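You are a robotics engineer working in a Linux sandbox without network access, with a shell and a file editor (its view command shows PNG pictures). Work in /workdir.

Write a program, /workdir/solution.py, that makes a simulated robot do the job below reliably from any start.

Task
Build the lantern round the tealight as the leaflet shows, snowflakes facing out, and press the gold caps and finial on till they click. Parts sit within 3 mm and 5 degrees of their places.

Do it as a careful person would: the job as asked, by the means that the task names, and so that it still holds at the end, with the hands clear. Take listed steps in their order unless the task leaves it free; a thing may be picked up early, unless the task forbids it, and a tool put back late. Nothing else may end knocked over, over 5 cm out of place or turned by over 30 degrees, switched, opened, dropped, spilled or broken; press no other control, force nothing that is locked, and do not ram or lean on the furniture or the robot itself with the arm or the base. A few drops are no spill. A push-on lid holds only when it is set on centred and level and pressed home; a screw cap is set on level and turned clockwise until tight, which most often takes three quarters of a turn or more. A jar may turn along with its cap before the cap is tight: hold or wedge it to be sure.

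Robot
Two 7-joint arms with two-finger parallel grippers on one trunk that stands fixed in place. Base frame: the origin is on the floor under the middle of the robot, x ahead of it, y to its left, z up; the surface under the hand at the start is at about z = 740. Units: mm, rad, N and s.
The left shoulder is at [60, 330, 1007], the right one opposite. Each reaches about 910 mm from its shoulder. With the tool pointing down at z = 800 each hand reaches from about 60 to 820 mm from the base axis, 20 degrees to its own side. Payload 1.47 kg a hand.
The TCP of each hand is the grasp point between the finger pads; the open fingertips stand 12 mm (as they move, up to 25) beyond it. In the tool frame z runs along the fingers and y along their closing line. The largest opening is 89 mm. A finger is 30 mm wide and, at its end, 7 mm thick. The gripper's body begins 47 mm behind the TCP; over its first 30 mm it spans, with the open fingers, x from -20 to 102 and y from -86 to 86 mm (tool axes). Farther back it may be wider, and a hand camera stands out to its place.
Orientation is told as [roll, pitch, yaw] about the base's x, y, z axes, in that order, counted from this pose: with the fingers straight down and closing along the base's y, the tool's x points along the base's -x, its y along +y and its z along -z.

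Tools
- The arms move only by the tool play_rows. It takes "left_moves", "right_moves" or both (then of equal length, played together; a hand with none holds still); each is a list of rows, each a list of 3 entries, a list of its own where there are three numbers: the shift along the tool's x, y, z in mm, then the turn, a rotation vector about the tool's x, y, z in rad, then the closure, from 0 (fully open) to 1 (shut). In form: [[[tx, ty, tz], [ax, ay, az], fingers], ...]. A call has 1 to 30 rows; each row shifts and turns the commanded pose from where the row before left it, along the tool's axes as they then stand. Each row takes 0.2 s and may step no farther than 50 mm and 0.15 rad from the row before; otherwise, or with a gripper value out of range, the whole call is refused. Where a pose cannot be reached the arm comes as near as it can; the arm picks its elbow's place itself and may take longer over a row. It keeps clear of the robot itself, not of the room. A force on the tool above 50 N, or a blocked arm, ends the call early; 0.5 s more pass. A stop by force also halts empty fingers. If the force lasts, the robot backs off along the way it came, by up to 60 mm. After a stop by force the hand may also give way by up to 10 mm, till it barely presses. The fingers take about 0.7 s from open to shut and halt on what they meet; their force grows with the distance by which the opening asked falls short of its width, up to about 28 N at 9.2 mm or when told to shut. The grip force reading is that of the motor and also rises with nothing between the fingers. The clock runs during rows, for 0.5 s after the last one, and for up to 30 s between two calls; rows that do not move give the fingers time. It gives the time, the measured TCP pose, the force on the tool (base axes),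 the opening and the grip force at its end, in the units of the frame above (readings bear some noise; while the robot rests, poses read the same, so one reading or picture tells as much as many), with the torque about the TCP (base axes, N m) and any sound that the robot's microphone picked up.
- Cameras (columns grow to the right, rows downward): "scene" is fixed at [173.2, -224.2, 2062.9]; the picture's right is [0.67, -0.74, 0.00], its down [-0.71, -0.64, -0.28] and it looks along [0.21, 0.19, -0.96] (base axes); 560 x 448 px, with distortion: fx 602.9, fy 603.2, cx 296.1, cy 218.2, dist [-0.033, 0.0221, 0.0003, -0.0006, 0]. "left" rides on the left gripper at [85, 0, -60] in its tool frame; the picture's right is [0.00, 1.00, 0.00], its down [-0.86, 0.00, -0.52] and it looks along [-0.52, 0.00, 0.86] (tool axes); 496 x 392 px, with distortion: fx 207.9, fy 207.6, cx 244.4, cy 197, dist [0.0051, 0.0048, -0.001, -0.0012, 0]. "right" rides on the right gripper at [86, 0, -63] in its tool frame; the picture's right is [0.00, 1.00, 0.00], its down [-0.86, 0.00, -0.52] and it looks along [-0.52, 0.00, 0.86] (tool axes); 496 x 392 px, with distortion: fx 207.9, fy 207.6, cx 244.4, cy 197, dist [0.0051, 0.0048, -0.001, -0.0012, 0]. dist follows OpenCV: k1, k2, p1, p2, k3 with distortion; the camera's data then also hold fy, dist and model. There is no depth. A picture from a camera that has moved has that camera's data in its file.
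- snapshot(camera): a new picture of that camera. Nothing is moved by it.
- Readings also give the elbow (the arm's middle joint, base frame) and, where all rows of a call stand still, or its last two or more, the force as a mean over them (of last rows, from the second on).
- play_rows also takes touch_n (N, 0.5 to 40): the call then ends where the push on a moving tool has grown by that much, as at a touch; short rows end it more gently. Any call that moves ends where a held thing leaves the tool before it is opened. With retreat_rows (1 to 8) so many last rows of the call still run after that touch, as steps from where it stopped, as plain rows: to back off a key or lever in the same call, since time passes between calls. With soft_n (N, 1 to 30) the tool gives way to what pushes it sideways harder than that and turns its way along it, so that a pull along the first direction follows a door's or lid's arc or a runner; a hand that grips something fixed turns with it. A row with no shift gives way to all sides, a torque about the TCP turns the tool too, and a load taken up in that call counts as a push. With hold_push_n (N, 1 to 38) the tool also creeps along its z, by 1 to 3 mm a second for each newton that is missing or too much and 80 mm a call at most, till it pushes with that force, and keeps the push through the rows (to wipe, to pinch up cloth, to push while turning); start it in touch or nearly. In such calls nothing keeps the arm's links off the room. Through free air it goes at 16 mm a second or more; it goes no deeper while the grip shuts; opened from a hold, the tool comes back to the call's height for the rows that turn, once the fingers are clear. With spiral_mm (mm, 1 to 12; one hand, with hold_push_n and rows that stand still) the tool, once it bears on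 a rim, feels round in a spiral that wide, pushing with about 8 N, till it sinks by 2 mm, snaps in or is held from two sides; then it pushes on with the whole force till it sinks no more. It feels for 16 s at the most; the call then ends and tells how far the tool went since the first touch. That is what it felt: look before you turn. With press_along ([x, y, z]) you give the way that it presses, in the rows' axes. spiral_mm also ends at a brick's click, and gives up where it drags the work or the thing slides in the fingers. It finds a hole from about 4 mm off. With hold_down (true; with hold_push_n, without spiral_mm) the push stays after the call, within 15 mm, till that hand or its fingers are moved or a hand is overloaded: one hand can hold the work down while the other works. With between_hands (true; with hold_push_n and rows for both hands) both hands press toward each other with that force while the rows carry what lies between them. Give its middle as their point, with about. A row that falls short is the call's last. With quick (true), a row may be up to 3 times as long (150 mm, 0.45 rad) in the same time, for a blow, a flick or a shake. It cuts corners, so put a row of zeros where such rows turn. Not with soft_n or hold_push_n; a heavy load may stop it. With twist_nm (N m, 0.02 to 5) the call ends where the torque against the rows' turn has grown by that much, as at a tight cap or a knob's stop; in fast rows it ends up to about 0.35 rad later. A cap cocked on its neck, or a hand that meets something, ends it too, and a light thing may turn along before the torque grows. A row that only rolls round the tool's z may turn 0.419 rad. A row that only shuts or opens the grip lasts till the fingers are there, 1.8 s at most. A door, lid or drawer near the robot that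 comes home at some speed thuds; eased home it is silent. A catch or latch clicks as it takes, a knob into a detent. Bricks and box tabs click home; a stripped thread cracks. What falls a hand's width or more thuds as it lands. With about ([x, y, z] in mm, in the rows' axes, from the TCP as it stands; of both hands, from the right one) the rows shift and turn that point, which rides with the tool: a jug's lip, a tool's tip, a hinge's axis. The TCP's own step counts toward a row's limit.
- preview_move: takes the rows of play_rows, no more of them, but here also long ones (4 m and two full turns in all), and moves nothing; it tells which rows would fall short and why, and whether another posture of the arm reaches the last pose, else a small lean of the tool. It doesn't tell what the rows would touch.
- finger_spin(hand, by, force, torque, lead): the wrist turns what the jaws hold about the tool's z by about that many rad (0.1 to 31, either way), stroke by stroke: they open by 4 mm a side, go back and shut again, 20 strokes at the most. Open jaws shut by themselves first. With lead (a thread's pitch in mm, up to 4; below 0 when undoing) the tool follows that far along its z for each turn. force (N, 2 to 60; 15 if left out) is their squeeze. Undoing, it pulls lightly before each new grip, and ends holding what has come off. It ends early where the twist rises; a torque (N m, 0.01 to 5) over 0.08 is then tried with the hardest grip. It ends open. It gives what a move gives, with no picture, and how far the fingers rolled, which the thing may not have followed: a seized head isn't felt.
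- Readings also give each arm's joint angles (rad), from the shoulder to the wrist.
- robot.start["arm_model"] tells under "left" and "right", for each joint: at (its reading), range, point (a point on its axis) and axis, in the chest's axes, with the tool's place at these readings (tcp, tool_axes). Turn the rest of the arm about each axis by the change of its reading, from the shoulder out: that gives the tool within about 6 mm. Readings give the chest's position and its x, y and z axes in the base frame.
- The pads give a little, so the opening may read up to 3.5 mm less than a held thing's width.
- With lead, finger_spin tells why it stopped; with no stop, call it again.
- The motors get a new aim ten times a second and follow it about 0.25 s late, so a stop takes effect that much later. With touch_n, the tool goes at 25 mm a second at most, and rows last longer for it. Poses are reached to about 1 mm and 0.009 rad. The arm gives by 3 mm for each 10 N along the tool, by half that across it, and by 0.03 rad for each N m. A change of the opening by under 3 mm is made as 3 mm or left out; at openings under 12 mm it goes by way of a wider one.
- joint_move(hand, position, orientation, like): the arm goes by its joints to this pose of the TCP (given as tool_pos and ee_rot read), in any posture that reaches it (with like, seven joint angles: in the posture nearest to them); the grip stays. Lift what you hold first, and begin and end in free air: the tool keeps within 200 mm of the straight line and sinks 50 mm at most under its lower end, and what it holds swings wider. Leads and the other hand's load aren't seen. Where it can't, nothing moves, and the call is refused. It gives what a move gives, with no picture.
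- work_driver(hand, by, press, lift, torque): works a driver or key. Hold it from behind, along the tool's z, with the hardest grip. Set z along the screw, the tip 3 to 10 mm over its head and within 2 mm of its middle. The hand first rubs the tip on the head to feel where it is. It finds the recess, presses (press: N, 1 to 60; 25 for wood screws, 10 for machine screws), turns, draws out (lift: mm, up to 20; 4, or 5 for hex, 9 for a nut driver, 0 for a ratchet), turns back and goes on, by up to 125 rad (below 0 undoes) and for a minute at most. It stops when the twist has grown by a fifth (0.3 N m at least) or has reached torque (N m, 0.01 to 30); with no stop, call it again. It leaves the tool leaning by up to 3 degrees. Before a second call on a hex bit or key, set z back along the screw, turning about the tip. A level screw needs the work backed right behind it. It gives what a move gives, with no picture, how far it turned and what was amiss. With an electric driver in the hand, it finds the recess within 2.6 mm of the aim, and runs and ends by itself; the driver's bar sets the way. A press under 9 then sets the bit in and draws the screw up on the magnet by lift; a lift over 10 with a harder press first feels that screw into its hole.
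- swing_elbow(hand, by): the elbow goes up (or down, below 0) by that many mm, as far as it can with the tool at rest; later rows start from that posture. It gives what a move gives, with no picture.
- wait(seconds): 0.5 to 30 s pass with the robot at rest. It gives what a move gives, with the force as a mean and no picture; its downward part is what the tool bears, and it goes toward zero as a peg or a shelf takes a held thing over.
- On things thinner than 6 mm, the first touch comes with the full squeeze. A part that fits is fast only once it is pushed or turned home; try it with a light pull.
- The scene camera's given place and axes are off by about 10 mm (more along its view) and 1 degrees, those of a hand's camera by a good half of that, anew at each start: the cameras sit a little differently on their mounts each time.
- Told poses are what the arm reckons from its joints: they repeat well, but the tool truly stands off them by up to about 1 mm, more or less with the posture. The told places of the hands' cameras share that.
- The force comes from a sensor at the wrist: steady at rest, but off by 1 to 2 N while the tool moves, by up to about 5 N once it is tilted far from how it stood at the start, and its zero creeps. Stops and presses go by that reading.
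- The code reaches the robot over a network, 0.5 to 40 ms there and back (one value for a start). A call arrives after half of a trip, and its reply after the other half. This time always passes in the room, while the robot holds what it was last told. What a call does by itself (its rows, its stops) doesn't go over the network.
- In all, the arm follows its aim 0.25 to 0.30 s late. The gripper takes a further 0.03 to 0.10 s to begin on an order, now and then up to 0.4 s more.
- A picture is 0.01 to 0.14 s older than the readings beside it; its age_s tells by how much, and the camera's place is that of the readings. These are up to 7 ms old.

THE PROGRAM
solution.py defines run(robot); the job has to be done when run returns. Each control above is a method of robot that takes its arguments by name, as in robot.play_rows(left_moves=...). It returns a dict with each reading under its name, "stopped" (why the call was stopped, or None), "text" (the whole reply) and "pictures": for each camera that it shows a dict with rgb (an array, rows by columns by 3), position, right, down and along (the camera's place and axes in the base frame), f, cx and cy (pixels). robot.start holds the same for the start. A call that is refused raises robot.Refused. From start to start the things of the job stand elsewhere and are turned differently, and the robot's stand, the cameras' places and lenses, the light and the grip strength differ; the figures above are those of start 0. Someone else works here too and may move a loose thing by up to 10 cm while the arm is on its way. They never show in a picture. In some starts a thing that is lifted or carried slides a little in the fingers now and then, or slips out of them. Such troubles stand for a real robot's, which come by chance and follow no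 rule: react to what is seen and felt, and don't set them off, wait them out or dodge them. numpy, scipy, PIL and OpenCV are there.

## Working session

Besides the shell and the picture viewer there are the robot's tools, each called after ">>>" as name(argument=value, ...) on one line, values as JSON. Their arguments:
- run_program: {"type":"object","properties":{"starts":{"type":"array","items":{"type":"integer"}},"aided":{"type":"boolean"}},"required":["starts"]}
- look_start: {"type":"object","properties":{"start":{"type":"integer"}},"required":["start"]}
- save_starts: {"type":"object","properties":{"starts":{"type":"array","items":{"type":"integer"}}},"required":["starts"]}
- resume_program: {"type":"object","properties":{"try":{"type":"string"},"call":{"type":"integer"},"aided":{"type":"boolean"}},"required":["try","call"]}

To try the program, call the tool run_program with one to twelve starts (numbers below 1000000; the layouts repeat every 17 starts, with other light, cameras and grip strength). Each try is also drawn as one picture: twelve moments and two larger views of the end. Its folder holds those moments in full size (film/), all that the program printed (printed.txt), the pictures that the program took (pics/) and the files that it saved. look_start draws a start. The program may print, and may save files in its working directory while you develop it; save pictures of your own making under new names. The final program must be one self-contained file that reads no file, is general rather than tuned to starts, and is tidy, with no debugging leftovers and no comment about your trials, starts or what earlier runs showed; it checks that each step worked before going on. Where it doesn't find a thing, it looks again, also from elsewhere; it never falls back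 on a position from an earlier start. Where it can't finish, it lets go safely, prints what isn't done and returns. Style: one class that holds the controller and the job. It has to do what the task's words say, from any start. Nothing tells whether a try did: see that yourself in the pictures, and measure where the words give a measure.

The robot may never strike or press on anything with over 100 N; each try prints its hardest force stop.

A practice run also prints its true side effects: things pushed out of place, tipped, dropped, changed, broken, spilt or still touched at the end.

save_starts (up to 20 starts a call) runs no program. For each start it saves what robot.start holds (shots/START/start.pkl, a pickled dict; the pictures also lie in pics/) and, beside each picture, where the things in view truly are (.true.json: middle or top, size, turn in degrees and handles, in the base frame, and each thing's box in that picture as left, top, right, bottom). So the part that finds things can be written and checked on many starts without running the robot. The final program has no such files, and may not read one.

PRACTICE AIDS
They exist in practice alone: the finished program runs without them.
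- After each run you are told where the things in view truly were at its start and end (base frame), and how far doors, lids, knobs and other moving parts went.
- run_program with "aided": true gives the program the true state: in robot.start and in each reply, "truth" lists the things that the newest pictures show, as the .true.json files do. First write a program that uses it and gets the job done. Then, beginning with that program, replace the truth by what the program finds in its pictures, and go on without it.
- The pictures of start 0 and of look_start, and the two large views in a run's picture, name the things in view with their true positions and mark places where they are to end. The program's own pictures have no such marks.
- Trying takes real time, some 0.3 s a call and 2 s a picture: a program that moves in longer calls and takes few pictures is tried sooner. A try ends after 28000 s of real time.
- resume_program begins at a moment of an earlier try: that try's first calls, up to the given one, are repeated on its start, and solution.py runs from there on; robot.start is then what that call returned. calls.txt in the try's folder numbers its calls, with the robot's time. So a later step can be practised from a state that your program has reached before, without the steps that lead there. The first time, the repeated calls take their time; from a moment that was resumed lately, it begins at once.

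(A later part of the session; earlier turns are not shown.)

```bash
cd /workdir; cat src/70_seeing.py src/75_finding.py
```

```text
    # ------------------------------------------------------------ seeing

    def look(self, hand):
        """Takes a picture with a hand's camera."""
        picture = self.robot.snapshot(camera=hand.name)["pictures"][hand.name]
        tool, opening = self.tool(hand), float(self.reading(hand, "grip_width"))
        near = np.concatenate([grown(finger_boxes(opening), 1.5), [box((-27, 35), 55, (-120, -46))]])
        return Record(
            image=(picture["rgb"] / np.float32(255)) ** np.float32(2.2), hand=hand, opening=opening,
            focal=np.array([picture["f"], picture.get("fy", picture["f"])]),
            centre=np.array([picture["cx"], picture["cy"]]), distortion=picture.get("dist", [0] * 5),
            bodies=np.concatenate([tool @ near, self.body(self.other(hand), load=False)]),
            loads=[(each.part, self.tool(each) @ each.hold @ each.part.kind.boxes) for each in self.hands if each.part],
            tool=tool, colours=None)

    def sight(self, view, shape, chain, without=()):
        """A shape to be fitted in a view, with all that may hide it."""
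        loads = [boxes for part, boxes in view.loads if id(part) not in map(id, without)]
        covers = np.concatenate([view.bodies, self.things(without, furniture=False)] + loads)
        return Record(view=view, shape=shape, chain=chain, covers=chained(world_chain(view)) @ covers)

    def viewpoints(self, hand, target, distances, pitches=(-0.3, 0.0, 0.25, 0.5)):
        """Tool poses from which a hand's camera faces a point, with their joints and costs."""
        turns = np.array([yawed(yaw) @ pose(turn=(roll, 0, 0)) @ pitched(pitch) @ DOWN
                          for yaw in np.arange(16) * np.pi / 8
                          for pitch in pitches for roll in (0, -0.35, 0.35)])
        aims = apply(inv(hand.camera.pose), np.outer(distances, (0, -0.2, 0.98)))
        tools = (pose(target) @ turns[:, None] @ pose(-aims)).reshape(-1, 4, 4)
        joints, strain = postures(hand.arm, tools)
        tools, joints, strain = (values[strain < 4] for values in (tools, joints, strain))
        gaps = clearance(arm_boxes(hand.arm, joints, self.carried(hand)), self.things(), 30)
        return tools[gaps > 25], joints[gaps > 25], strain[gaps > 25]

    def survey(self, hand, shift=0):
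        """Pictures of a hand's half of the table from high up."""
        side, views = np.sign(hand.arm.points[0, 1]), []
        self.park(self.other(hand))
        for x, y, turn in ((440, 90, -1), (600, 250, -1), (600, 150, 1), (450, 370, 1)):
            goal = pose((x - shift, (y + shift) * side, 1085)) @ yawed(-turn * side * np.pi / 2) @ DOWN
            with suppress(Trouble):
                self.travel(hand, goal)
                views.append(self.look(hand))
        return views

    def circle(self, hand, target, distances, count):
        """Pictures of a point with the hand turned as differently as its arm allows."""
        tools, joints, strain = self.viewpoints(hand, target, distances)
        if len(tools) < count:
            return []
        eyes = (tools @ inv(hand.camera.pose))[:, :3, 3]
        lines = beam(eyes, target + 28 * unit(eyes - target), 4)
        hidden = clearance(lines[:, None], self.things(furniture=False), 1) < 0
        cost = 0.15 * strain + norm(tools[:, :3, 3] - target, axis=1) / 400 + 0.7 * hidden
        chosen = [cost.argmin()]
        while len(chosen) < count:
            novelty = np.min([apart(tools[i], tools)[1] for i in chosen], 0)
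            chosen.append((cost - np.minimum(novelty, 1.3)).argmin())
        chosen.sort(key=lambda i: -joints[i, 6] * np.sign(self.reading(hand, "joint angles")[6]))
        self.make_room(hand, tools[chosen])
        views = []
        for i in chosen:
            with suppress(Trouble):
                self.travel(hand, tools[i])
                views.append(self.look(hand))
        return views

    def refine(self, part, views, shift, turn, reaches=(6, 4, 3, 2, 2)):
        """Fits a part that no hand holds to the views; returns the sights."""
        middle = pose(apply(part.pose, part.kind.middle))
        chain = [link(middle, shift, turn), link(inv(middle) @ part.pose)]
        sights = [self.sight(view, part.kind.shape, world_chain(view, 0.5 * (len(views) > 1)) + chain, [part])
                  for view in views]
        fit(sights, reaches)
        part.pose = chained(chain)
        return sights

    # ------------------------------------------------------------ finding things

    def on_mat(self, points, margin=0.0):
        return (abs(apply(inv(self.mat.pose), points)[..., :2]) < np.add(MAT_HALF, margin)).all(-1)

    def ground(self, point):
        """The height of the mat or the table under a point."""
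        return self.mat.pose[2, 3] + MAT_THICKNESS * self.on_mat(point)

    def nearest(self, views, point, count):
        """Those views that show a point from nearest by."""
        seen = [(apply(chained(world_chain(view)), point), view) for view in views]
        seen = [(norm(at), view) for at, view in seen if at[2] > 20 and in_picture(view, project(view, at), 20)]
        return [view for _, view in sorted(seen, key=lambda pair: pair[0])[:count]]

    def find_leaflet(self, views):
        """The box of the leaflet: in the leaning plane behind the mat where its colours agree best."""
        across, behind = np.arange(-450, 451, 5.0), np.arange(0, 150, 4.0)
        page = np.stack(np.meshgrid([0.0], across, np.arange(20, 300, 6.0), indexing="ij"), -1)[0]
        foot, lean = self.mat.pose @ pose((MAT_HALF[0], 0, 0)), pitched(LEAFLET_LEAN)
        colour = np.array([(votes(views, apply(foot @ pose((gap, 0, 0)) @ lean, page))[[GREEN, WOOD]] ** 3).sum((0, 2))
                           for gap in behind])
        planes = list(product(behind, np.arange(-0.25, 0.25, 0.01)))
        rows = np.array([np.round((gap - slope * across) / 4) for gap, slope in planes], int)
        agreed = colour[rows.clip(0, len(behind) - 1), np.arange(len(across))]
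        best = agreed.sum(1).argmax()
        middle = np.average(across, weights=agreed[best] ** 2 + 1e-6)
        gap, slope = planes[best]
        return foot @ pose((gap, 0, 0)) @ yawed(slope) @ lean @ box((-3, 150), (middle - 245, middle + 265), (0, 340))

    def map_room(self, views, height):
        """Finds the mat, the leaflet behind it and the cloth beside it; returns the colour maps."""
        maps = ColourMaps(views, (600, 0), (400, 640))
        patches = maps.patches(maps[height + MAT_THICKNESS][BLUE] > 0.5)
        if not patches or (abs(patches[0][2] - MAT_HALF) > 40).any():
            raise Trouble("the mat is not to be seen")
        self.mat = Record(kind=MAT, pose=up(height) @ patches[0][1])
        leaflet = self.find_leaflet(views)
        beside = ~self.on_mat(maps.grid, 25) & ~within(maps.grid + (0, 0, height + 20), grown(leaflet, 25)[None])
        cloths = [up(height) @ place @ box(*half, (0, 60), 10)
                  for area, place, half in maps.patches(beside & (maps[height + 20][GREEN] > 0.5)) if area > 2500]
        self.clutter = [leaflet] + cloths
        self.furnish(self.clutter, height)
        return maps

    def candidates(self, kind, rests, maps, count, beyond=0):
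        """Where on the mat, or that far beyond it, the colours hint at a part; the best first."""
        found, on_mat, table = [], self.on_mat(maps.grid), self.mat.pose[2, 3]
        around = self.on_mat(maps.grid, beyond) & ~within(maps.grid + (0, 0, table + 2), self.furniture)
        for height, allowed in ((MAT_THICKNESS, on_mat), (0, around & ~on_mat)):
            if allowed.any():
                found += maps.peaks(kind, yawed(turn_of(self.mat.pose)[2]) @ rests, table + height,
                                    count, 22, allowed)
        return sorted(found, key=lambda peak: -peak[1])[:count]

    def free(self, part):
        """Whether a part would be clear of all others."""
        others = [other.pose @ other.kind.boxes for other in self.parts if other is not part]
        return clearance((part.pose @ part.kind.boxes)[None], np.concatenate(others))[0] > -5

    def best_fit(self, kind, starts, views):
        """A part fitted to the views from each of these poses: the best one, and its support."""
        parts = [Record(kind=kind, pose=start, seat=None) for start in starts]
        shares = [support(self.refine(part, views, (4, 4, 0.4), (0.002, 0.002, 0.1), (4, 3, 2, 2, 2)))
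                  for part in parts]
        return parts[np.argmax(shares)], max(shares)

    def look_closer(self, point, distances, count=3):
        """Pictures from round a point, by whichever hand gets there."""
        views = []
        for farther, hand in product((0, 50, 110), sorted(self.hands, key=lambda hand: norm(hand.arm.points[0] - point))):
            if len(views) < count:
                views += self.circle(hand, point, np.add(distances, farther), count)
        return views

    def find(self, kind, maps, count, beyond):
        """Looks for that many parts of a kind, and adds those that it finds to the known ones."""
        found = []
        for starts, score in self.candidates(kind, kind.rests, maps, 2 * count + 1, beyond):
            views = self.nearest(maps.views, apply(starts[0], kind.middle), 10)
            if views and self.free(Record(kind=kind, pose=starts[0])):
                part, share = self.best_fit(kind, starts, views)
                found.append(Record(part=part, share=share, score=score + share, starts=starts))
        for guess in sorted(found, key=lambda guess: -guess.score):
            part, share = guess.part, guess.share
            if not count or guess.score < 0.8 or not self.free(part):
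                continue
            if share < 0.6:
                part, share = self.best_fit(kind, [part.pose, *guess.starts], self.look_over(part, (210, 250)))
            self.parts += [part] * int(share > 0.55)
            self.log("found", kind.name, part.pose[:3, 3], float(guess.score), guess.share, share)
            count -= int(share > 0.55)

    def greenness(self, panel, views):
        """How much greener a panel looks from its y side than from the other."""
        points, total = apply(panel.pose, PANEL.face), 0
        others = box_planes(self.things([panel], furniture=False))
        for view in views:
            eye = inv(chained(world_chain(view)))[:3, 3]
            shares = votes([view], points[None])[:, 0] @ ~blocked(points, eye, others) / len(points)
            facing = unit(eye - points.mean(0)) @ panel.pose[:3, 1]
            total += (shares[GREEN] - shares[GREY] - shares[LIGHT]) * np.sign(facing) * (abs(facing) > 0.15)
        return total

    def face_snowflakes(self, panel, views):
        """Turns a panel's pose so that its y points to the green side with the snowflakes."""
        green = self.greenness(panel, views)
        if abs(green) < 0.6:
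            green += self.greenness(panel, self.look_closer(apply(panel.pose, PANEL.middle), (210, 250), 4))
        self.log("green", float(green))
        if green < 0:
            panel.pose = panel.pose @ yawed(np.pi)

    def identify(self, guesses, views, shift, turn):
        """Of guesses of a kind and a pose, the one that fits the views best: its score and the part."""
        def trial(kind, start, reaches):
            part = Record(kind=kind, pose=start, seat=None)
            sights = self.refine(part, views, shift, turn, reaches)
            score = support(sights)
            return (score + 2 * gold_overlap(sights)) / 2.55 if kind in (CAP, FINIAL) else score, part, sights

        if not views:
            return 0, None
        trials = sorted((trial(kind, start, (6, 4, 3)) for kind, start in guesses), key=lambda t: -t[0])
        trials = sorted((trial(part.kind, part.pose, (3, 2, 2)) for _, part, _ in trials[:8]), key=lambda t: -t[0])
        self.log("identify", apply(trials[0][1].pose, trials[0][1].kind.middle), *[f"{p.kind.name[:3]}{np.degrees(np.arccos(p.pose[2,2].clip(-1,1))):.0f}/{np.degrees(np.arctan2(p.pose[1,2],p.pose[0,2])):.0f}:{s:.2f}" for s, p, _ in trials], sights=trials[0][2])
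        return trials[0][:2]

    def look_over(self, part, distances, count=3):
        """Close pictures of what may be a part, taken so as to keep clear of it."""
        self.parts.append(part)
        views = self.look_closer(apply(part.pose, part.kind.middle), distances, count)
        self.parts.pop()
        return views

    def identify_gold(self, place, views):
        """Which gold part rests near a place, and how: its score and the part."""
        maps = ColourMaps(views, place[:2], (22, 22))
        patches = maps.patches(maps[place[2] + 8][GOLD] > 0.7)
        spot = pose((*(patches[0][1][:2, 3] if patches else place[:2]), place[2]), turn_of(self.mat.pose))
        guesses = [(kind, spot @ rest) for kind in (CAP, FINIAL) for rest in kind.rests]
        return self.identify(guesses, views, (3, 3, 0.4), (0.02, 0.02, 0.25))

    def find_gold(self, maps):
        """Looks closely at the gold spots on the mat and round it till no cap or finial is missing."""
        views = []
        for starts, _ in self.candidates(CAP, EYE[None], maps, self.missing(CAP) + self.missing(FINIAL) + 3, 130):
            spot = Record(kind=CAP, pose=starts[0])
            if self.missing(CAP) + self.missing(FINIAL) > 0 and self.free(spot):
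                place = spot.pose[:3, 3]
                close = [view for view in self.nearest(views, place, 3) if norm(view.tool[:3, 3] - place) < 120]
                if len(close) < 3:
                    close = self.look_over(spot, (160, 190))
                    views += close
                score, part = self.identify_gold(place, close)
                if score > 0.62 and self.free(part):
                    self.parts.append(part)

    def find_fallen(self, kind, maps):
        """Looks for a part that has fallen, and may lie anyhow and on top of other things."""
        found, chance = [], np.random.default_rng(0)
        for starts, agreement in maps.strays(kind, self.mat.pose[2, 3], grown(self.things(), 1), 8):
            views = self.nearest(maps.views, apply(starts[0], kind.middle), 6)
            score, part = self.identify([(kind, start) for start in starts], views, 4, 0.15)
            found += [(score + agreement, part)] * int(score > 0.3)
        for _, part in sorted(found, key=lambda guess: -guess[0])[:3]:
            views = self.look_over(part, np.add((150, 190), 1.2 * kind.radius), 4)
            for jolt in (0, 3, 3, 2, 0) if views else ():
                turns = [EYE] * 24 if jolt else kind.lookalikes
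                steps = chance.normal(size=(2, len(turns), 3)) * jolt
                turns = [EYE, *(pose(steps[0], steps[1] / kind.radius) @ turns)]
                starts = part.pose @ pose(kind.middle) @ turns @ pose(-kind.middle)
                score, part = self.identify([(kind, start) for start in starts], views, 3, 0.15)
            if views and score > 0.65:
                self.parts.append(part)
                return

    def calibrate(self):
        """Finds the base, and from it how each camera truly sits on its hand; returns the views."""
        left, right = self.hands
        views = self.survey(right) + self.survey(left)
        for hand in self.hands:
            hand.white = table_colour([view for view in views if view.hand is hand])
        found = self.candidates(BASE, BASE.rests, self.map_room(views, TABLE_HEIGHT), 1)
        if not found:
            raise Trouble("the base is not to be seen")
        self.base = Record(kind=BASE, pose=found[0][0][0], seat=EYE)
        self.parts = [self.base]
        self.furniture = np.concatenate([self.furniture, [self.mat.pose @ box(*MAT_HALF, (0, 108))]])
        close = [view for hand in (left, right)
                 for view in self.circle(hand, self.base.pose[:3, 3] + (0, 0, 16), (215, 250, 290), 7)]
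        sights = self.refine(self.base, close, (15, 15, 3), (0.001, 0.001, 0.1), (16, 12, 8, 6, 4, 3, 2, 2))
        self.log("base", self.base.pose[:3, 3], len(close), support(sights))
        if len(close) < 10 or support(sights) < 0.6:
            raise Trouble("the base is not seen well enough")
        for hand in self.hands:
            hand.camera = link(hand.camera.pose)
        for view in views:
            view.colours = None
        return views + close

    def take_stock(self, views):
        """Finds the room and the parts, and notes the stands that the posts and panels leave behind."""
        maps = self.map_room(views, self.base.pose[2, 3] - MAT_THICKNESS)
        self.refine(self.mat, views, (4, 4, 0.2), (0.0005, 0.0005, 0.02), (4, 3, 2, 2))
        self.furniture = np.concatenate([self.furniture, self.mat.pose @ MAT.boxes])
        maps = ColourMaps(views, self.mat.pose[:2, 3], np.add(MAT_HALF, 130))
        for kind, count, beyond in ((FRAME, 1, 130), (ROOF, 1, 130), (TEALIGHT, 1, 130), (POST, 4, 0), (PANEL, 4, 0)):
            self.find(kind, maps, count, beyond)
        self.holders = np.concatenate([self.holders] + [part.pose @ part.kind.stand for part in self.parts
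                                                        if part.kind in (POST, PANEL, FRAME)])
        for panel in self.loose(PANEL):
            self.face_snowflakes(panel, views)
        self.find_gold(maps)
        for kind, _ in STEPS:
            self.search(kind)

    def loose(self, kind):
        return [part for part in self.parts if part.kind is kind and part.seat is None]

    def missing(self, kind):
        """How many parts of a kind are not known to be anywhere."""
        return len(SEATS[kind.name]) - sum(part.kind is kind for part in self.parts)

    def lose(self, part):
        """Forgets where a part is, but for where to start looking."""
        for hand in self.hands:
            if hand.part is part:
                part.pose, hand.part = self.tool(hand) @ hand.hold, None
        self.parts = [other for other in self.parts if other is not part]
        self.last_seen = apply(part.pose, part.kind.middle)

    def unexplained(self, views, kind):
        """The views without the colours of the room, and of known things that look like this kind."""
        alike = [grown(part.pose @ part.kind.boxes, 1.5) for part in self.parts
                 if set(kind.colours) & set(part.kind.colours)]
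        alike = np.concatenate([self.clutter] + alike + [grown(self.holders, 2)] * (kind is FRAME))
        result = []
        for view in views:
            colours, beyond = colours_of(view).copy(), ~silhouette(view, grown(self.mat.pose @ MAT.boxes, -3))
            colours[beyond & (colours == LIGHT)] = OTHER
            colours[(beyond & (colours == WOOD) | silhouette(view, alike)) & np.isin(colours, kind.colours)] = HIDDEN
            result.append(Record(**{**vars(view), "colours": colours}))
        return result

    def at_seat(self, kind, seat, views, enough):
        """The part that the views show on a seat, or None."""
        goal = self.base.pose @ seat
        (score, part), *raised = [self.identify([(kind, up(height) @ goal)], views, (0.5, 0.5, 1), 0.008)
                                  for height in (0.5, 5, 10)]
        self.log("at seat", kind.name, float(score), part and (part.pose - goal)[:3, 3], [round(float(o), 2) for o, _ in raised])
        if score > max(enough, *(other - 0.1 for other, _ in raised)) and (part.pose - goal)[2, 3] < 3.2:
            return part
        return None

    def search_views(self, kind, views):
        """Looks for missing parts of a kind in pictures: on their seats, at rest as they come, then fallen."""
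        for seat in SEATS[kind.name]:
            part = self.missing(kind) > 0 and not self.filled(kind, seat) and self.at_seat(kind, seat, views, 0.62)
            if part:
                if kind not in (CAP, FINIAL):
                    part.seat, part.pose = seat, self.base.pose @ seat
                self.parts.append(part)
        known, area = len(self.parts), (self.mat.pose[:2, 3], np.add(MAT_HALF, 130))
        if kind in (CAP, FINIAL):
            self.find_gold(ColourMaps(self.unexplained(views, kind), *area))
        elif self.missing(kind) > 0:
            self.find(kind, ColourMaps(views, *area), self.missing(kind), 130)
        if self.missing(kind) > 0:
            self.find_fallen(kind, ColourMaps(self.unexplained(views, kind), *area, doubt=1.5))
        for panel in self.parts[known:] * (kind is PANEL):
            self.face_snowflakes(panel, views)

    def search(self, kind):
        """Looks for missing parts of a kind: round where one was last, then all over the table."""
        spot, self.last_seen = self.last_seen, None
        if spot is not None:
            spot[2] = (spot[2] + 2 * self.ground(spot)) / 3
            self.search_views(kind, self.look_closer(spot, (270, 320), 4))
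        for shift in (0,) if self.loose(kind) else (0, 40):
            if self.missing(kind) > 0:
                self.search_views(kind, [view for hand in self.hands for view in self.survey(hand, shift)])
```

```bash
cd /workdir; cat src/80_planning.py; sed -n 1,200p src/85_skills.py
```

```text
    # ------------------------------------------------------------ choosing grasps

    def rate(self, hand, part, tools, width, rise):
        """Costs of tool poses on a part, for coming along the fingers and for lifting it so high."""
        fixed = np.concatenate([self.things([part]), grown(self.other(hand).parked, 25)])
        cost = np.zeros(len(tools))
        closed, opened = hand_boxes(width + 3), hand_boxes(min(width + SPARE, WIDEST))
        near = np.minimum(8, lowest(tools[:, None] @ closed[[1, 6, -1]]) - self.mat.pose[2, 3])
        live = np.flatnonzero(near > 1.1)
        for boxes, lift, back in ([(closed[[2, 7]], 0, 0)] + [(opened, 0, back) for back in np.linspace(0, BACK, 5)]
                                  + [(closed, lift, 0) for lift in np.linspace(0, rise, int(rise / 15) + 2)]):
            moved = up(lift) @ withdrawn(part.kind, tools, back)
            near[live] = np.minimum(near[live], clearance(moved[live, None] @ boxes, fixed, 8))
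            live = live[near[live] > 1.1]
            if len(boxes) > 2 and (lift, back) in ((0, 0), (0, BACK), (rise, 0)):
                joints, strain = postures(hand.arm, moved[live])
                cost[live] += strain / 2 + abs(joints - self.reading(hand, "joint angles")).sum(1) / 40
                live = live[np.isfinite(strain)]
        result = np.full(len(tools), np.inf)
        result[live] = cost[live] + (8 - near[live]) / 5
        return result

    def rate_grasps(self, hand, part, places, rise):
        """Costs of each of a part's grasps at each of these poses of it."""
        kind = part.kind
        tools = places @ kind.tools[:, None]
        cost = np.zeros(tools.shape[:2])
        for width in np.unique(kind.widths):
            alike = np.broadcast_to(kind.widths[:, None] == width, cost.shape)
            cost[alike] = self.rate(hand, part, tools[alike], width, rise)
        return cost

    def blind(self, hand, part, tools):
        """At which of these tool poses something hides a part from the camera of the coming hand."""
        eyes = (withdrawn(part.kind, tools, BACK) @ inv(hand.camera.pose))[:, :3, 3]
        spots = (tools @ up(15))[:, :3, 3]
        lines = beam(eyes, spots + 0.12 * (eyes - spots), 6)
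        return clearance(lines[:, None], self.things([part], furniture=False), 1) < 0

    def best_goal(self, hand, goals, rise, extra=0.0):
        """Which of these poses the held part is best brought to; None if to none of them."""
        cost = extra + self.rate(hand, hand.part, goals @ inv(hand.hold), hand.width, rise)
        return cost.argmin() if np.isfinite(cost).any() else None

    def free_spots(self, part):
        """Free places on the mat that both arms reach well, the best first."""
        spots = apply(self.mat.pose, np.array(list(product(
            np.arange(-130, 131, 20), np.arange(-300, 301, 20), [MAT_THICKNESS]))))
        room = clearance((pose(spots) @ box(1, 1, (1, 60)))[:, None], self.things([part], furniture=False), 90)
        cost, chosen = norm(spots[:, :2] - (430, 0), axis=1) / 5 - room, []
        for _ in range(3):
            chosen.append(spots[cost.argmin()])
            cost[norm(spots - chosen[-1], axis=1) < 70] = np.inf
        return pose(chosen)

    def fit_together(self, kind, hold, width):
        """Which grasps leave room for a hand that has the part in this hold."""
        other = np.concatenate([inv(hold) @ up(-back) @ hand_boxes(min(width + SPARE, WIDEST)) for back in (0, 25)])
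        return np.all([clearance((kind.tools @ up(-back))[:, None] @ hand_boxes(kind.widths[0] + SPARE), other, 5) > 3
                       for back in (0, 25)], 0) & (kind.widths == kind.widths[0])

    def onward(self, part, seat, detours):
        """For each hand and grasp, the cost of getting a part from there to its seat."""
        kind = part.kind
        goals = self.base.pose @ seat @ kind.symmetry
        cost = np.array([self.rate_grasps(hand, part, goals, kind.entry + HOVER).min(1) for hand in self.hands])
        if detours and kind is not PANEL:
            upright = self.free_spots(part)[0] @ round_about(8) @ kind.rests[0]
            staged = np.array([self.rate_grasps(hand, part, upright, LIFT).min(1) for hand in self.hands])
            cost = np.minimum(cost, np.minimum(8 + staged, 30))
        if detours and kind in (POST, PANEL):
            pairs = np.array([self.fit_together(kind, inv(grasp.tool), grasp.width) for grasp in kind.grasps])
            for _ in range(3):
                cost = np.minimum(cost, 9 + np.where(pairs, (cost + kind.costs)[::-1, None], np.inf).min(2))
        return cost + kind.costs

    def choose(self, parts, seat):
        """The best hand, part and grasp for a seat.

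        Where no plain grasp leads straight there, detours count too, and fingers that come a
        little askew: the part lines up with them as they shut.
        """
        kind = parts[0].kind
        tips = (kind.tools @ up(fingertip(kind.widths) - 7))[:, None, None]
        for detours in (False, True):
            skews = np.array([0] + both(0.06, 0.12) * detours)
            shifts = kind.symmetry[:, None] @ tips @ pose(turn=np.outer(skews, (1, 0, 0))) @ inv(tips)
            shifts = shifts.reshape(len(tips), -1, 4, 4)
            onward, choices = self.onward(parts[0], seat, detours), []
            for hand, part in product(self.hands, parts):
                cost = (self.rate_grasps(hand, part, part.pose @ shifts, LIFT)
                        + np.tile(40 * abs(skews), len(kind.symmetry)) + onward[int(hand is self.hands[1]), :, None])
                possible = np.isfinite(cost)
                tools = (part.pose @ shifts @ kind.tools[:, None])[possible]
                cost[possible] += 4 * self.blind(hand, part, tools)
                for failed in self.failed_grasps if len(tools) else ():
                    distance, angle = apart(failed, tools)
                    cost[possible] += 6 * np.exp(-distance / 30 - angle / 0.5)
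                grasp, shift = np.unravel_index(cost.argmin(), cost.shape)
                choices.append(Record(cost=cost[grasp, shift], hand=hand, part=part, shift=shifts[grasp, shift],
                                      hold=inv(kind.tools[grasp]), width=kind.widths[grasp]))
            choice = min(choices, key=lambda choice: choice.cost)
            if choice.cost < (np.inf if detours else 12):
                self.log("choice", kind.name, choice.hand.name, choice.cost, choice.part.pose[:3, 3], "z", (choice.part.pose @ choice.shift @ inv(choice.hold))[:3, 2], "detour" * detours)
                return choice
        raise Trouble(f"no {kind.name} can be taken hold of")

    def meeting(self, giver, hold):
        """A pose of the held part in mid air at which the other hand can take it in that hold."""
        taker = self.other(giver)
        fingers = [inv(giver.hold)[:3, 2], inv(hold)[:3, 2]][::1 if giver is self.hands[0] else -1]
        above, left = -unit(fingers[0] + fingers[1]), unit(fingers[1] - fingers[0])
        level = pose(turn=Rotation.from_matrix([np.cross(left, above), left, above]).as_rotvec())
        places = np.array([pose((x, y, z)) @ yawed(yaw) @ pitched(pitch) @ pose(turn=(roll, 0, 0))
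                           for x, y, z, yaw, pitch, roll in product(
                               (380, 480), (-80, 80), (960, 1040), (-1, -0.5, 0, 0.5, 1), (-1, -0.5, 0), (-0.4, 0, 0.4))])
        places = places @ level @ pose(-giver.part.kind.middle)
        cost, bodies = 0, []
        for hand, held in ((giver, giver.hold), (taker, hold)):
            cost += postures(hand.arm, places @ inv(held) @ up(-BACK))[1]
            joints, strain = postures(hand.arm, places @ inv(held))
            bodies.append(arm_boxes(hand.arm, joints, self.carried(hand)))
            cost += strain + abs(joints - self.reading(hand, "joint angles")).sum(1) / 10
            cost += np.where(clearance(bodies[-1], self.things(), 30) > 25, 0, np.inf)
        for first, second in (bodies, bodies[::-1]):
            cost += np.where(clearance(first[:, -2:], second, 40) > 35, 0, np.inf)
        return places[cost.argmin()] if np.isfinite(cost).any() else None

    # ------------------------------------------------------------ taking and setting down

    def sight_part(self, hand, part, shift, turn, enough):
        """Corrects a part's pose by a picture from the hand that goes for it; tells whether it may be there."""
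        before = part.pose
        sights = self.refine(part, [self.look(hand)], shift, turn, (5, 3, 2, 2))
        distance, angle = apart(before @ pose(part.kind.middle), part.pose @ pose(part.kind.middle))
        self.log("sight", part.kind.name, hand.name, support(sights), len(sights[0].support), distance, angle, sights=sights)
        hidden, share = len(sights[0].support) < 12, support(sights)
        if hidden or share < 0.4:
            part.pose = before
        return hidden or (share > enough and distance < (10 if share > 0.65 else 5))

    def grasp(self, hand, part, hold, width, shift=(2, 2, 0.4), turn=(0.003, 0.003, 0.04), enough=0.45):
        """Brings the fingers round a part and shuts them; tells whether it was still there to be had.

        Fingers that touch down early take the part as it is, if enough of it is between them.
        """
        self.set_fingers(hand, width + SPARE)
        self.travel(hand, withdrawn(part.kind, part.pose @ inv(hold), BACK))
        if not self.sight_part(hand, part, shift, turn, enough):
            return False
        tool = part.pose @ inv(hold)
        if not self.move(hand, [withdrawn(part.kind, tool, BACK - 8), tool], 5, touch_n=5):
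            hold = inv(withdrawn(part.kind, tool, apart(tool, self.tool(hand))[0] + 1.5)) @ part.pose
            self.log("short", (inv(tool) @ self.tool(hand))[:3, 3])
        depth = fingertip(width) - apply(hold, part.kind.shape.points)[:, 2].min()
        if (apart(part.pose @ inv(hold), tool)[0] < np.clip(depth, 0.1, 8) and self.sight_part(
                hand, part, np.multiply(shift, 0.4), np.multiply(turn, 0.4), enough / 2)):
            self.settle(hand, part.pose @ inv(hold), within=0.7)
            found = self.set_fingers(hand, 0)
            self.log("width", found)
            if max(width - 2.5, 0.7) < found < width + 1.5:
                hand.part, hand.hold, hand.width = part, hold, width
                return True
        self.failed_grasps.append(tool)
        self.back_off(hand, part.kind, width)
        return False

    def back_off(self, hand, kind, width):
        """Opens the fingers and draws them back, or up if they meet something."""
        self.set_fingers(hand, width + SPARE)
        raised = up(2) @ hand.aim
        if not self.move(hand, [withdrawn(kind, raised, distance) for distance in (2, BACK)], 5, touch_n=8):
            self.log("back off stopped", self.reading(hand, "wrist_force"))
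            self.move(hand, [up(BACK) @ hand.aim], 5, touch_n=12)

    def release(self, hand):
        part, hand.part = hand.part, None
        part.pose = self.tool(hand) @ hand.hold
        self.back_off(hand, part.kind, hand.width)

    def pick(self, choice):
        """Takes a part where it rests and lifts it."""
        hand, part = choice.hand, choice.part
        hold = choice.hold @ inv(choice.shift)
        self.make_room(hand, [part.pose @ inv(hold)])
        if not self.grasp(hand, part, hold, choice.width):
            self.lose(part)
            raise Trouble(f"the {part.kind.name} was not where it had been seen")
        hand.hold, self.failed_grasps = hand.hold @ choice.shift, []
        self.move(hand, [up(LIFT) @ hand.aim], 8)

    def set_down(self, hand, tilts):
        """Sets the held part on a free spot of the mat, tilted by one of these angles; tells whether it could.

        A part that is let go of tilted finds its own rest, and has to be looked for.
        """
        part, kind = hand.part, hand.part.kind
        turns = (round_about(12)[:, None, None] @ pitched(tilts)[:, None] @ kind.symmetry).reshape(-1, 4, 4)
        foot = (turns[:, 2, :3] @ kind.shape.points.T).min(1)
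        fingers = np.concatenate([hand_boxes(hand.width + more) for more in (3, SPARE)])
        gap = np.maximum(0, foot + 1.2 - lowest((turns @ inv(hand.hold))[:, None] @ fingers))
        cost = np.where(gap < 15 * np.any(tilts) + 0.01, gap / 2 + 3 * np.arccos(turns[:, 2, 2].clip(-1, 1)), np.inf)
        spots = self.free_spots(part)
        goals = (spots[:, None] @ up(gap - foot) @ turns).reshape(-1, 4, 4)
        best = self.best_goal(hand, goals, LIFT, np.tile(cost, len(spots)))
        if best is None:
            return False
        tool = goals[best] @ inv(hand.hold)
        self.make_room(hand, [tool])
        self.travel(hand, up(LIFT) @ tool)
        self.measure(hand, [self.look(hand)])
        self.move(hand, [up(10) @ goals[best] @ inv(hand.hold)], 10)
        self.lower(hand, 13, 1, 3)
        self.log("set down", goals[best][:3, 3], goals[best][:3, 2], self.height(hand, goals[best]))
        self.release(hand)
        part.pose = goals[best]
        if part.pose[2, 2] < 0.999:
            self.lose(part)
        return True

    def hand_over(self, giver, seat):
        """Passes the held part to the other hand, in a grasp that brings it nearer to its seat."""
        taker, part, kind = self.other(giver), giver.part, giver.part.kind
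        if kind not in (POST, PANEL):
            return False
        cost = self.onward(part, seat, True)[int(taker is self.hands[1])]
        cost[~self.fit_together(kind, giver.hold, giver.width)] = np.inf
        for grasp in cost.argsort()[:min(12, np.isfinite(cost).sum())]:
            place = self.meeting(giver, inv(kind.tools[grasp]))
            if place is not None:
                break
        else:
            return False
        self.log("hand over", giver.name, cost[grasp], place[:3, 3], place[:3, 2])
        tool = place @ inv(giver.hold)
        self.make_room(giver, [tool])
        self.travel(giver, tool)
        self.measure(giver, self.views_of_load(giver, [tool], apply(place, kind.middle), kind is PANEL))
        part.pose = self.tool(giver) @ giver.hold
        if not self.grasp(taker, part, inv(kind.tools[grasp]), kind.widths[grasp], 1.5, 0.015, 0.25):
            raise Trouble(f"the {taker.name} hand missed the {kind.name}")
        self.release(giver)
        return True

    # ------------------------------------------------------------ building

    def observe(self, hand, tools, target):
        """Sets the other hand where it sees a point from the side while this one works there."""
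        watcher = self.other(hand)
        joints = postures(hand.arm, np.array(tools))[0]
        busy = arm_boxes(hand.arm, joints, self.carried(hand)).reshape(-1, 4, 4)
        covers = box_planes(np.concatenate([self.things(), self.body(hand, load=False)]))
        spots, joints, cost = self.viewpoints(watcher, target, (230, 300), (-1.1, -0.75, 0.75, 1.1))
        eyes = (spots @ inv(watcher.camera.pose))[:, :3, 3]
        across = abs(unit(eyes - target) @ hand.aim[:3, 1])
        cost = (cost / 3 - 4 * np.minimum(across, 0.8) + norm(eyes - target, axis=1) / 150
                + abs(joints - self.reading(watcher, "joint angles")).sum(1) / 12)
        clear = clearance(arm_boxes(watcher.arm, joints, self.carried(watcher)), busy, 40) > 35
        order = [i for i in cost.argsort()
                 if clear[i] and across[i] > 0.35 and not blocked(target[None], eyes[i], covers)[0]]
        for i in order[:4]:
            with suppress(Trouble):
                self.travel(watcher, spots[i])
                return True
        self.make_room(hand, tools)
        return False

    def views_of_load(self, hand, tools, target, watched):
        """Pictures of a held part by its own hand and, if it is to be watched, by the other."""
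        watching = watched and self.observe(hand, tools, target)
        return [self.look(each) for each in [hand] + [self.other(hand)] * watching]

    def fit_lantern(self, views, chains):
        """Fits the base and what sits on it to the views, from poses round about if need be.

        Returns the base's pose and its support; the lantern as it is known follows that pose.
        """
        def trial(start, reaches):
            base.prior = start
            for each in sum(chains, [base]):
                each.pose = each.prior
            fit(sights, reaches)
            return support(sights), base.pose

        for again in (True, True, True, False):
            base, sights = link(EYE, (1.5, 1.5, 0.6), (0.002, 0.002, 0.01)), []
            for view, chain in zip(views, chains):
                sights.append(self.sight(view, BASE.rods, chain + [base], [self.base]))
                sights += [self.sight(view, part.kind.shape, chain + [base, link(part.seat)], [part])
                           for part in self.parts if part.seat is not None and part.kind is not PANEL]
            share, found = trial(self.base.pose, (5, 3, 2, 2))
            self.log("lantern", share, (found - self.base.pose)[:3, 3], round(turn_of(inv(self.base.pose) @ found)[2] * 1000), sights=sights if share < 0.7 else None)
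            if share > 0.68 or not again:
                break
            starts = [self.base.pose @ pose((x, y, 0), (0, 0, yaw))
                      for x, y, yaw in product((0, 6, -6), (0, 6, -6), (0, 0.1, -0.1))]
            better, other = max((trial(start, (9, 6, 4, 3, 2)) for start in starts), key=lambda each: each[0])
            if better < share + 0.04:
                share, found = trial(found, (3, 2))
                break
            self.follow(other)
        if share > 0.55:
            self.follow(found)
        return found, share

    def measure(self, hand, views, final=True, placing=False):
        """Fits the lantern and the held part to the views; returns the base's pose as this hand has it."""
        kind, tool = hand.part.kind, self.tool(hand)
        chains = [[hand.camera, link(inv(tool))] if view.hand is hand else world_chain(view, 1.0) for view in views]
        base, standing = self.fit_lantern(views, chains) if placing else (None, 0)
        pads = up(fingertip(hand.width) - 8) @ pitched(np.arctan2(-tool[2, 0], -tool[2, 2]))
        sights = [self.sight(view, kind.shape, [link(chained(chain) @ tool)], [hand.part])
                  for view, chain in zip(views, chains)]

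        def trial(hold, shift, turn, reaches):
            grip = [link(pads, (shift, 0.3, shift), (0.005, turn, 0.005)), link(inv(pads) @ hold)]
            for sight in sights:
                sight.chain[1:] = grip
            fit(sights, reaches)
            slid, turned = apart(pads, chained(grip) @ inv(hand.hold) @ pads)
            doubt = 0.07 * np.tanh(slid / 2.5) + 0.1 * np.tanh(turned / 0.05)
            return Record(share=support(sights), merit=support(sights) - doubt, hold=chained(grip))

        trials = [trial(pads @ pose((x, 0, z), (0, turn, 0)) @ inv(pads) @ hand.hold, 1.8, 0.01 + abs(turn) / 3, (5, 3))
                  for x, z, turn in product([0] + both(4, 8), (0, 4, 8, 12, 17), [0] + both(0.08, 0.22))
                  if turn == 0 or abs(x) + z < 9]
        trials = [trial(each.hold, 0.7, 0.015, (3, 2, 2)) for each in sorted(trials, key=lambda each: -each.merit)[:3]]
```

```bash
cd /workdir; sed -n 200,450p src/85_skills.py; cat src/99_run.py; cat dev/devlib.py dev/full.py dev/mk.sh dev/rep.sh
```

```text
        trials = [trial(each.hold, 0.7, 0.015, (3, 2, 2)) for each in sorted(trials, key=lambda each: -each.merit)[:3]]
        best = max([trial(hand.hold, 0.5, 0.01, (5, 3, 2, 2))] + trials, key=lambda each: each.merit)
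        change = inv(pads) @ best.hold @ inv(hand.hold) @ pads
        first = trial(hand.hold, 0.5, 0.01, (5, 3, 2, 2)).share; trial(best.hold, 0.005, 0.0001, (2,))
        self.log("measure", len(views), first, best.share, "SLID" * int(norm(change[:3, 3]) > 2.5), "grip", change[::2, 3], round(turn_of(change)[1] * 1000), sights=sights)
        moved = norm(apply(best.hold, kind.shape.points) - apply(hand.hold, kind.shape.points), axis=1).max()
        sure = moved < 2.5 and best.share > kind.seen - 0.1
        if sure or final:
            hand.hold = best.hold
        return Record(base=base, sure=sure and standing > 0.6)

    def lower(self, hand, depth, stride, push):
        """Goes straight down till the hand pushes that hard; tells whether it went all the way."""
        return self.move(hand, [up(-depth) @ hand.aim], stride, touch_n=push)

    def height(self, hand, goal):
        """How far the held part is over its goal."""
        return (self.tool(hand) @ hand.hold - goal)[2, 3]

    def enter(self, hand, goal, patient):
        """Feels for the way in, always at the likeliest spot that no touch has ruled out."""
        kind, rim = hand.part.kind, 0
        spots = np.array(list(product(np.arange(-4, 4.1, 0.5), np.arange(-4, 4.1, 0.5), [0])))
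        chance = np.exp(-norm(spots, axis=1) ** 2 / 3)
        fits = norm(spots[:, None] - spots, axis=2) < kind.play
        for attempt in range(8 if patient else 3):
            mouth = pose(spots[(fits @ chance).argmax()] + (0, 0, kind.entry + rim + 2.5)) @ goal @ inv(hand.hold)
            self.move(hand, [up(0.5 if attempt else HOVER - 3) @ mouth], 8)
            if attempt or self.move(hand, [mouth], 2.5, touch_n=3.5):
                self.settle(hand, mouth, hand.hold[:3, 3])
                self.lower(hand, min(kind.entry, 7) + rim + 2.5, 1, 3.5)
            offset = (self.tool(hand) @ hand.hold - goal)[:3, 3] - (0, 0, kind.entry)
            self.log("entered", offset, self.reading(hand, "wrist_force"))
            if offset[2] < -3:
                return True
            chance[norm((spots - offset)[:, :2], axis=1) < kind.play] *= 0.15
            rim = max(0, offset[2])
            self.move(hand, [up(3) @ hand.aim])
            if rim > 2.5 and not patient:
                break
        return False

    def slide_home(self, hand, goal):
        """Slides a part that has found its way in down to its seat; tells whether it got there.

        A panel may have slid along the fingers unseen, and so arrives early.
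        """
        for push in (4, 9):
            if self.height(hand, goal) > 12:
                self.lower(hand, self.height(hand, goal) - 5, 5, push + 3)
            if self.height(hand, goal) < 18:
                self.lower(hand, max(self.height(hand, goal), 0) + 3, 1, push)
            self.log("seated", self.height(hand, goal), self.reading(hand, "wrist_force"), (self.tool(hand) @ hand.hold - goal)[:2, 3])
            if self.height(hand, goal) < 2.8:
                return True
        return self.height(hand, goal) < 16 and hand.part.kind in (POST, PANEL)

    def press(self, hand, forces, clicks):
        """Presses straight down, harder step by step, till there are more clicks than these."""
        def push(force):
            self.move(hand, [hand.aim] * 5, hold_push_n=force, press_along=(-hand.aim[2, :3]).tolist())
            hand.aim = self.tool(hand)
            self.log("press", force, hand.aim[2, 3], self.reading(hand, "wrist_force"), self.state.get("heard"))

        for force in forces:
            if self.clicks == clicks:
                push(force)
        push(1.5)

    def press_home(self, part, clicks):
        """Presses a cap or the finial from above with shut fingertips, till there are more clicks than these."""
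        kind = part.kind
        tools = np.concatenate([part.pose @ kind.symmetry @ press.tool for press in kind.presses])
        cost = np.array([self.rate(hand, part, tools, 0, 12) for hand in self.hands])
        cost += 2 * np.repeat([press.cost for press in kind.presses], len(kind.symmetry))
        for _ in range(2):
            if self.clicks > clicks or not np.isfinite(cost.min()):
                return
            which, best = np.unravel_index(cost.argmin(), cost.shape)
            hand, tool = self.hands[which], tools[best]
            self.log("press home", hand.name, cost.min(), tool[:3, 2])
            cost[which, apart(tool, tools)[1] < 0.6] += 3
            self.set_fingers(hand, 0)
            self.make_room(hand, [tool])
            self.travel(hand, up(12) @ tool)
            self.settle(hand, up(12) @ tool)
            if not self.lower(hand, 16, 2, 3):
                self.press(hand, (15, 22, 29, 34, 38, 38), clicks)
            self.move(hand, [up(15) @ hand.aim], 5)

    def place(self, hand, seat):
        """Brings the held part down on its seat and lets go of it.

        The other hand looks on if the part's own hand is not sure of it; that sees a panel only edge on.
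        """
        part, kind, clicks = hand.part, hand.part.kind, self.clicks
        for watched in (kind is PANEL, True):
            home = self.base.pose @ seat @ inv(hand.hold)
            hover = up(kind.entry + HOVER) @ home
            tools = [hover, home, withdrawn(kind, home, BACK)]
            self.make_room(hand, tools)
            self.travel(hand, hover)
            foot = apply(self.base.pose @ seat, (0, 0, kind.entry + HOVER))
            seen = self.measure(hand, self.views_of_load(hand, tools, foot, watched), watched, True)
            goal = seen.base @ seat
            if (seen.sure or watched) and self.best_goal(hand, goal[None], kind.entry) is not None:
                if self.enter(hand, goal, watched):
                    break
        else:
            raise Trouble(f"the {kind.name} does not find its way in")
        if kind in (CAP, FINIAL):
            self.press(hand, (8, 15), clicks)
        elif not self.slide_home(hand, goal):
            self.move(hand, [up(kind.entry + HOVER - self.height(hand, goal)) @ hand.aim], 8)
            raise Trouble(f"the {kind.name} does not go home")
        self.release(hand)
        if kind in (CAP, FINIAL) and self.clicks == clicks:
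            part.pose = goal
            self.press_home(part, clicks)
            if self.clicks == clicks:
                self.lose(part)
                raise Trouble(f"the {kind.name} does not click")
        part.seat, part.pose = seat, self.base.pose @ seat

    def follow(self, base):
        """Moves the lantern, as it is known, level to where its base was seen."""
        shift = (base - self.base.pose)[:3, 3] * (1, 1, 0)
        moved = pose(shift) @ self.base.pose @ yawed(turn_of(inv(self.base.pose) @ base)[2])
        for part in self.parts:
            if part.seat is not None:
                part.pose = moved @ part.seat

    def filled(self, kind, seat):
        return any(part.kind is kind and part.seat is not None and norm((part.seat - seat)[:3, 3]) < 5
                   for part in self.parts)

    def advance(self, kind, seat):
        """Takes the next step toward getting a part of this kind onto a seat."""
        hand = next((hand for hand in self.hands if hand.part), None)
        if hand:
            seats = seat @ kind.symmetry
            best = self.best_goal(hand, self.base.pose @ seats, kind.entry + HOVER)
            if best is not None:
                self.place(hand, seats[best])
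            elif not ((kind is not PANEL and self.set_down(hand, [0])) or self.hand_over(hand, seat)
                      or self.set_down(hand, np.radians([15, 30, 90, 105]))):
                raise Trouble(f"the {kind.name} cannot be set down as it is held")
        elif self.loose(kind) and self.last_seen is None:
            self.pick(self.choose(self.loose(kind), seat))
        else:
            self.search(kind)
            if not (self.loose(kind) or self.filled(kind, seat)):
                raise Trouble(f"no {kind.name} is to be found")

    def install(self, kind, seat):
        """Gets a part of this kind onto a seat, going on from whatever each step has left."""
        troubles = []
        for _ in range(30):
            if self.filled(kind, seat):
                return
            try:
                self.advance(kind, seat)
            except Trouble as trouble:
                self.log("TROUBLE", trouble)
                troubles.append(str(trouble))
                if troubles.count(str(trouble)) > 2 + 2 * ("seen" in str(trouble)):
                    raise
        raise Trouble(f"the {kind.name} cannot be brought to its place")

    def pull_base(self):
        """Slides the base a little nearer, by a rod, if it stands far out or has a part close behind it."""
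        base, middle = self.base, self.base.pose[:3, 3]
        behind = pose(middle) @ box((40, 170), 110, 40)
        if middle[0] < FAR and not within(np.array([part.pose[:3, 3] for part in self.parts]), [behind]).any():
            return
        shifts = pose(np.outer(np.arange(12, 39, 2), (-1, 0, 0)))
        swept = (shifts @ pose(middle) @ box((-100, 0), 66, (2, 30)))[:, None]
        shifts = shifts[clearance(swept, self.things([base])) > 0]
        places = base.pose @ BASE.symmetry
        cost = np.array([self.rate_grasps(hand, base, places, 0) + BASE.costs[:, None] for hand in self.hands])
        cost += 2 * abs((places @ BASE.tools[:, None])[..., 1, 1]) + (places @ BASE.tools[:, None])[..., 0, 3] / 100
        which, grasp, place = np.unravel_index(cost.argmin(), cost.shape)
        hand, hold = self.hands[which], inv(BASE.symmetry[place] @ BASE.tools[grasp])
        if len(shifts) and np.isfinite(cost.min()):
            self.make_room(hand, shifts @ base.pose @ inv(hold))
            level = base.pose
            if self.grasp(hand, base, hold, BASE.widths[grasp]):
                self.move(hand, [shifts[-1] @ hand.aim], 3, touch_n=15)
                self.release(hand)
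            base.pose, moved = level, base.pose
            self.follow(moved)
            self.view_lantern()

    def view_lantern(self):
        """Looks at the lantern from all round to find afresh where it stands; returns the pictures."""
        views = self.look_closer(apply(self.base.pose, (0, 0, 70)), (230, 270))
        if not views or self.fit_lantern(views, [world_chain(view) for view in views])[1] < 0.5:
            raise Trouble("the lantern is not where it stood")
        return views

    def inspect(self, kind):
        """Checks by sight that the parts of a kind sit on their seats, and forgets those that do not."""
        views = self.view_lantern()
        for part in [part for part in self.parts if part.kind is kind and part.seat is not None]:
            known = self.parts
            self.parts = [other for other in known if other is not part]
            if self.at_seat(kind, part.seat, views, 0.45):
                self.parts = known
            else:
                self.last_seen = apply(part.pose, kind.middle)

    def build(self):
        if len(self.loose(TEALIGHT)):
            self.pull_base()
        for kind, seats in STEPS:
            for _ in range(3):
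                if all(self.filled(kind, seat) for seat in seats):
                    break
                for seat in sorted(seats, key=lambda seat: -(self.base.pose @ seat)[0, 3]):
                    self.install(kind, seat)
                    self.checkpoint(kind.name)
                self.inspect(kind)
            if not all(self.filled(kind, seat) for seat in seats):
                raise Trouble(f"a {kind.name} does not stay on its seat")

    def stand_clear(self):
        """Sets down what is still held, and takes both hands away."""
        for hand in self.hands:
            with suppress(Trouble):
                if hand.part and not (self.set_down(hand, [0]) or self.set_down(hand, np.radians([15, 90, 180]))):
                    self.travel(hand, self.free_spots(hand.part)[0] @ up(130) @ yawed(np.pi) @ DOWN)
                    self.lower(hand, 130, 5, 3)
                    self.release(hand)
        for hand in self.hands:
            with suppress(Trouble):
                self.park(hand)

    def run(self):
        try:
            if not self.base:
                self.take_stock(self.calibrate())
                self.checkpoint("stock")
            self.build()
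            print("The lantern is built.")
        except (Trouble, self.robot.Refused) as trouble:
            left = [kind.name for kind, seats in STEPS for seat in seats if not self.filled(kind, seat)]
            print(f"Not finished: {trouble}. Not in place: {', '.join(left)}.")
        self.stand_clear()

def run(robot):
    LanternBuilder(robot).run()

import pickle,os,time as _time,traceback
np.set_printoptions(precision=1,suppress=True,linewidth=200)
_KINDS={k.name:k for k in (MAT,BASE,TEALIGHT,POST,PANEL,FRAME,CAP,ROOF,FINIAL)}
class _P(pickle.Pickler):
    def persistent_id(s,o):
        if isinstance(o,Record) and any(o is k for k in _KINDS.values()): return o.name
class _U(pickle.Unpickler):
    def persistent_load(s,p): return _KINDS[p]
class Proxy:
    def __init__(s,r,b): s.r=r; s.b=b; s.n=0; s.start=r.start; s.Refused=r.Refused; s.f=open('trace.txt','w')
    def __getattr__(s,name):
        fn=getattr(s.r,name)
        def call(**k):
            s.n+=1; r=fn(**k); s.last=r; s.b.note(r)
            h='left' if 'left_moves' in k or k.get('hand')=='left' else 'right'
            extra={a:v for a,v in k.items() if not a.endswith('_moves')}
            if name=='snapshot': s.f.write(f"{s.n} snap {k['camera']}\n")
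            elif h+'_tool_pos' in r:
                s.f.write(f"{s.n} t{r['time']:.1f} {name} {h} {len(k.get(h+'_moves',[]))} {extra} {r[h+'_tool_pos']} F{r[h+'_wrist_force']} w{r[h+'_grip_width']} {r['stopped'] or ''} {r.get('sound') or ''}\n")
            s.f.flush(); return r
        return call
def _drawn(sights,half=75,sc=2,tag=''):
    v=sights[0].view; U=[];S=[]
    for s in sights:
        T=chained(s.chain); sh=outline(v,s.shape,T,s.covers)
        U.append(project(v,apply(T,s.shape.points[sh]))); sup=getattr(s,'support',[])
        S.append(sup if len(sup)==len(sh) else np.full(len(sh),2))
    s=sights[0]; P=project(v,apply(chained(s.chain),s.shape.points)); c=(P.min(0)+P.max(0))/2
    half=int(np.clip((P.max(0)-P.min(0)).max()*0.5+25,50,190)); sc=300/(2*half)
    c=np.clip(np.round(c),0,[495,391]).astype(int); U=np.vstack(U); S=np.hstack(S)
    im=np.pad((255*v.image.clip(0,1)**(0.75/2.2)).astype(np.uint8),((half,half),(half,half),(0,0)))[c[1]:c[1]+2*half,c[0]:c[0]+2*half]
    im=cv2.resize(im,(300,300),interpolation=cv2.INTER_CUBIC)
    for u,ok in zip((U-c+half+0.5)*sc-0.5,S):
        if abs(u).max()<999: cv2.circle(im,tuple(np.round(u*16).astype(int).tolist()),12,[(255,0,0),(0,255,0),(255,255,0)][int(ok)],-1,cv2.LINE_AA,4)
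    cv2.putText(im,str(tag),(4,14),0,0.45,(255,255,0),1)
    return im
class Dev(LanternBuilder):
    def __init__(s,r):
        s.truth={}; s.logf=open('log.txt','w'); s.t0=_time.time(); s.k=0
        for d in ('ck','ov','vw'): os.makedirs(d,exist_ok=True)
        p=Proxy(r,s)
        if r.start['time']>0:
            d=_U(open(open('/workdir/dev/resume.txt').read().strip(),'rb')).load()
            p.n=d.pop('calls'); s.__dict__.update(d); s.robot=p; s.state=r.start; s.resumed=True
        else:
            super().__init__(p); s.note(r.start); s.resumed=False
    def note(s,r):
        for t in r.get('truth') or []:
            s.truth[(t['name'],)+tuple(np.round(np.array(t['centre'])/12))]=t
    def dump(s):
        d={k:v for k,v in s.__dict__.items() if k not in('robot','logf','t0','resumed')}; d['calls']=s.robot.n
        d['state']={k:v for k,v in s.state.items() if k!='pictures'}
        return d
    def checkpoint(s,tag):
        _P(open(f'ck/{s.robot.n}.pkl','wb')).dump(s.dump()); s.log('== CK',tag,f"t{s.state['time']:.0f} real{_time.time()-s.t0:.0f}")
    def look(s,hand):
        v=super().look(hand); v.n=s.robot.n; d=s.dump()
        d={k:x for k,x in d.items() if k not in('views','truth')}
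        _P(open(f'vw/{v.n}.pkl','wb')).dump(dict(b=d,hand=hand.name,pic=s.robot.last['pictures'][hand.name],truth=s.robot.last.get('truth')))
        return v
    def log(s,*a,sights=None):
        s.logf.write(f'{s.robot.n} '+' '.join(f'{x:.2f}' if isinstance(x,float) else str(x) for x in a)+'\n'); s.logf.flush()
        if sights:
            for v in {id(x.view):x.view for x in sights}.values():
                s.k+=1; cv2.imwrite(f'ov/{v.n:04d}_{s.k}.png',_drawn([x for x in sights if x.view is v],tag=f'{v.n} {a[0]} {v.hand.name}')[...,::-1])
def run(robot):
    b=Dev(robot)
    try: b.run()
    except Exception: b.log(traceback.format_exc()); raise
    b.log('END',f"t{b.state['time']:.0f} real{_time.time()-b.t0:.0f}")
#!/bin/sh
# mk.sh [dev file ...]: builds solution.py from src, with dev files appended
cd /workdir; cat src/*.py > solution.py
for f in "$@"; do cat dev/$f >> solution.py; done
python -c "import ast;ast.parse(open('solution.py').read())" && wc -l solution.py
#!/bin/sh
# rep.sh RUN: troubles of each start of a run
for d in /workdir/runs/$1_*; do echo "== $(basename $d) $(tail -1 $d/printed.txt | cut -c1-100)"; grep -E "TROUBLE|SLID|short|back off|END|Error|press home|hand over|set down" $d/log.txt | cut -c1-${2:-70} | tr '\n' ';' | sed 's/TROUBLE/!/g'; echo; done
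```

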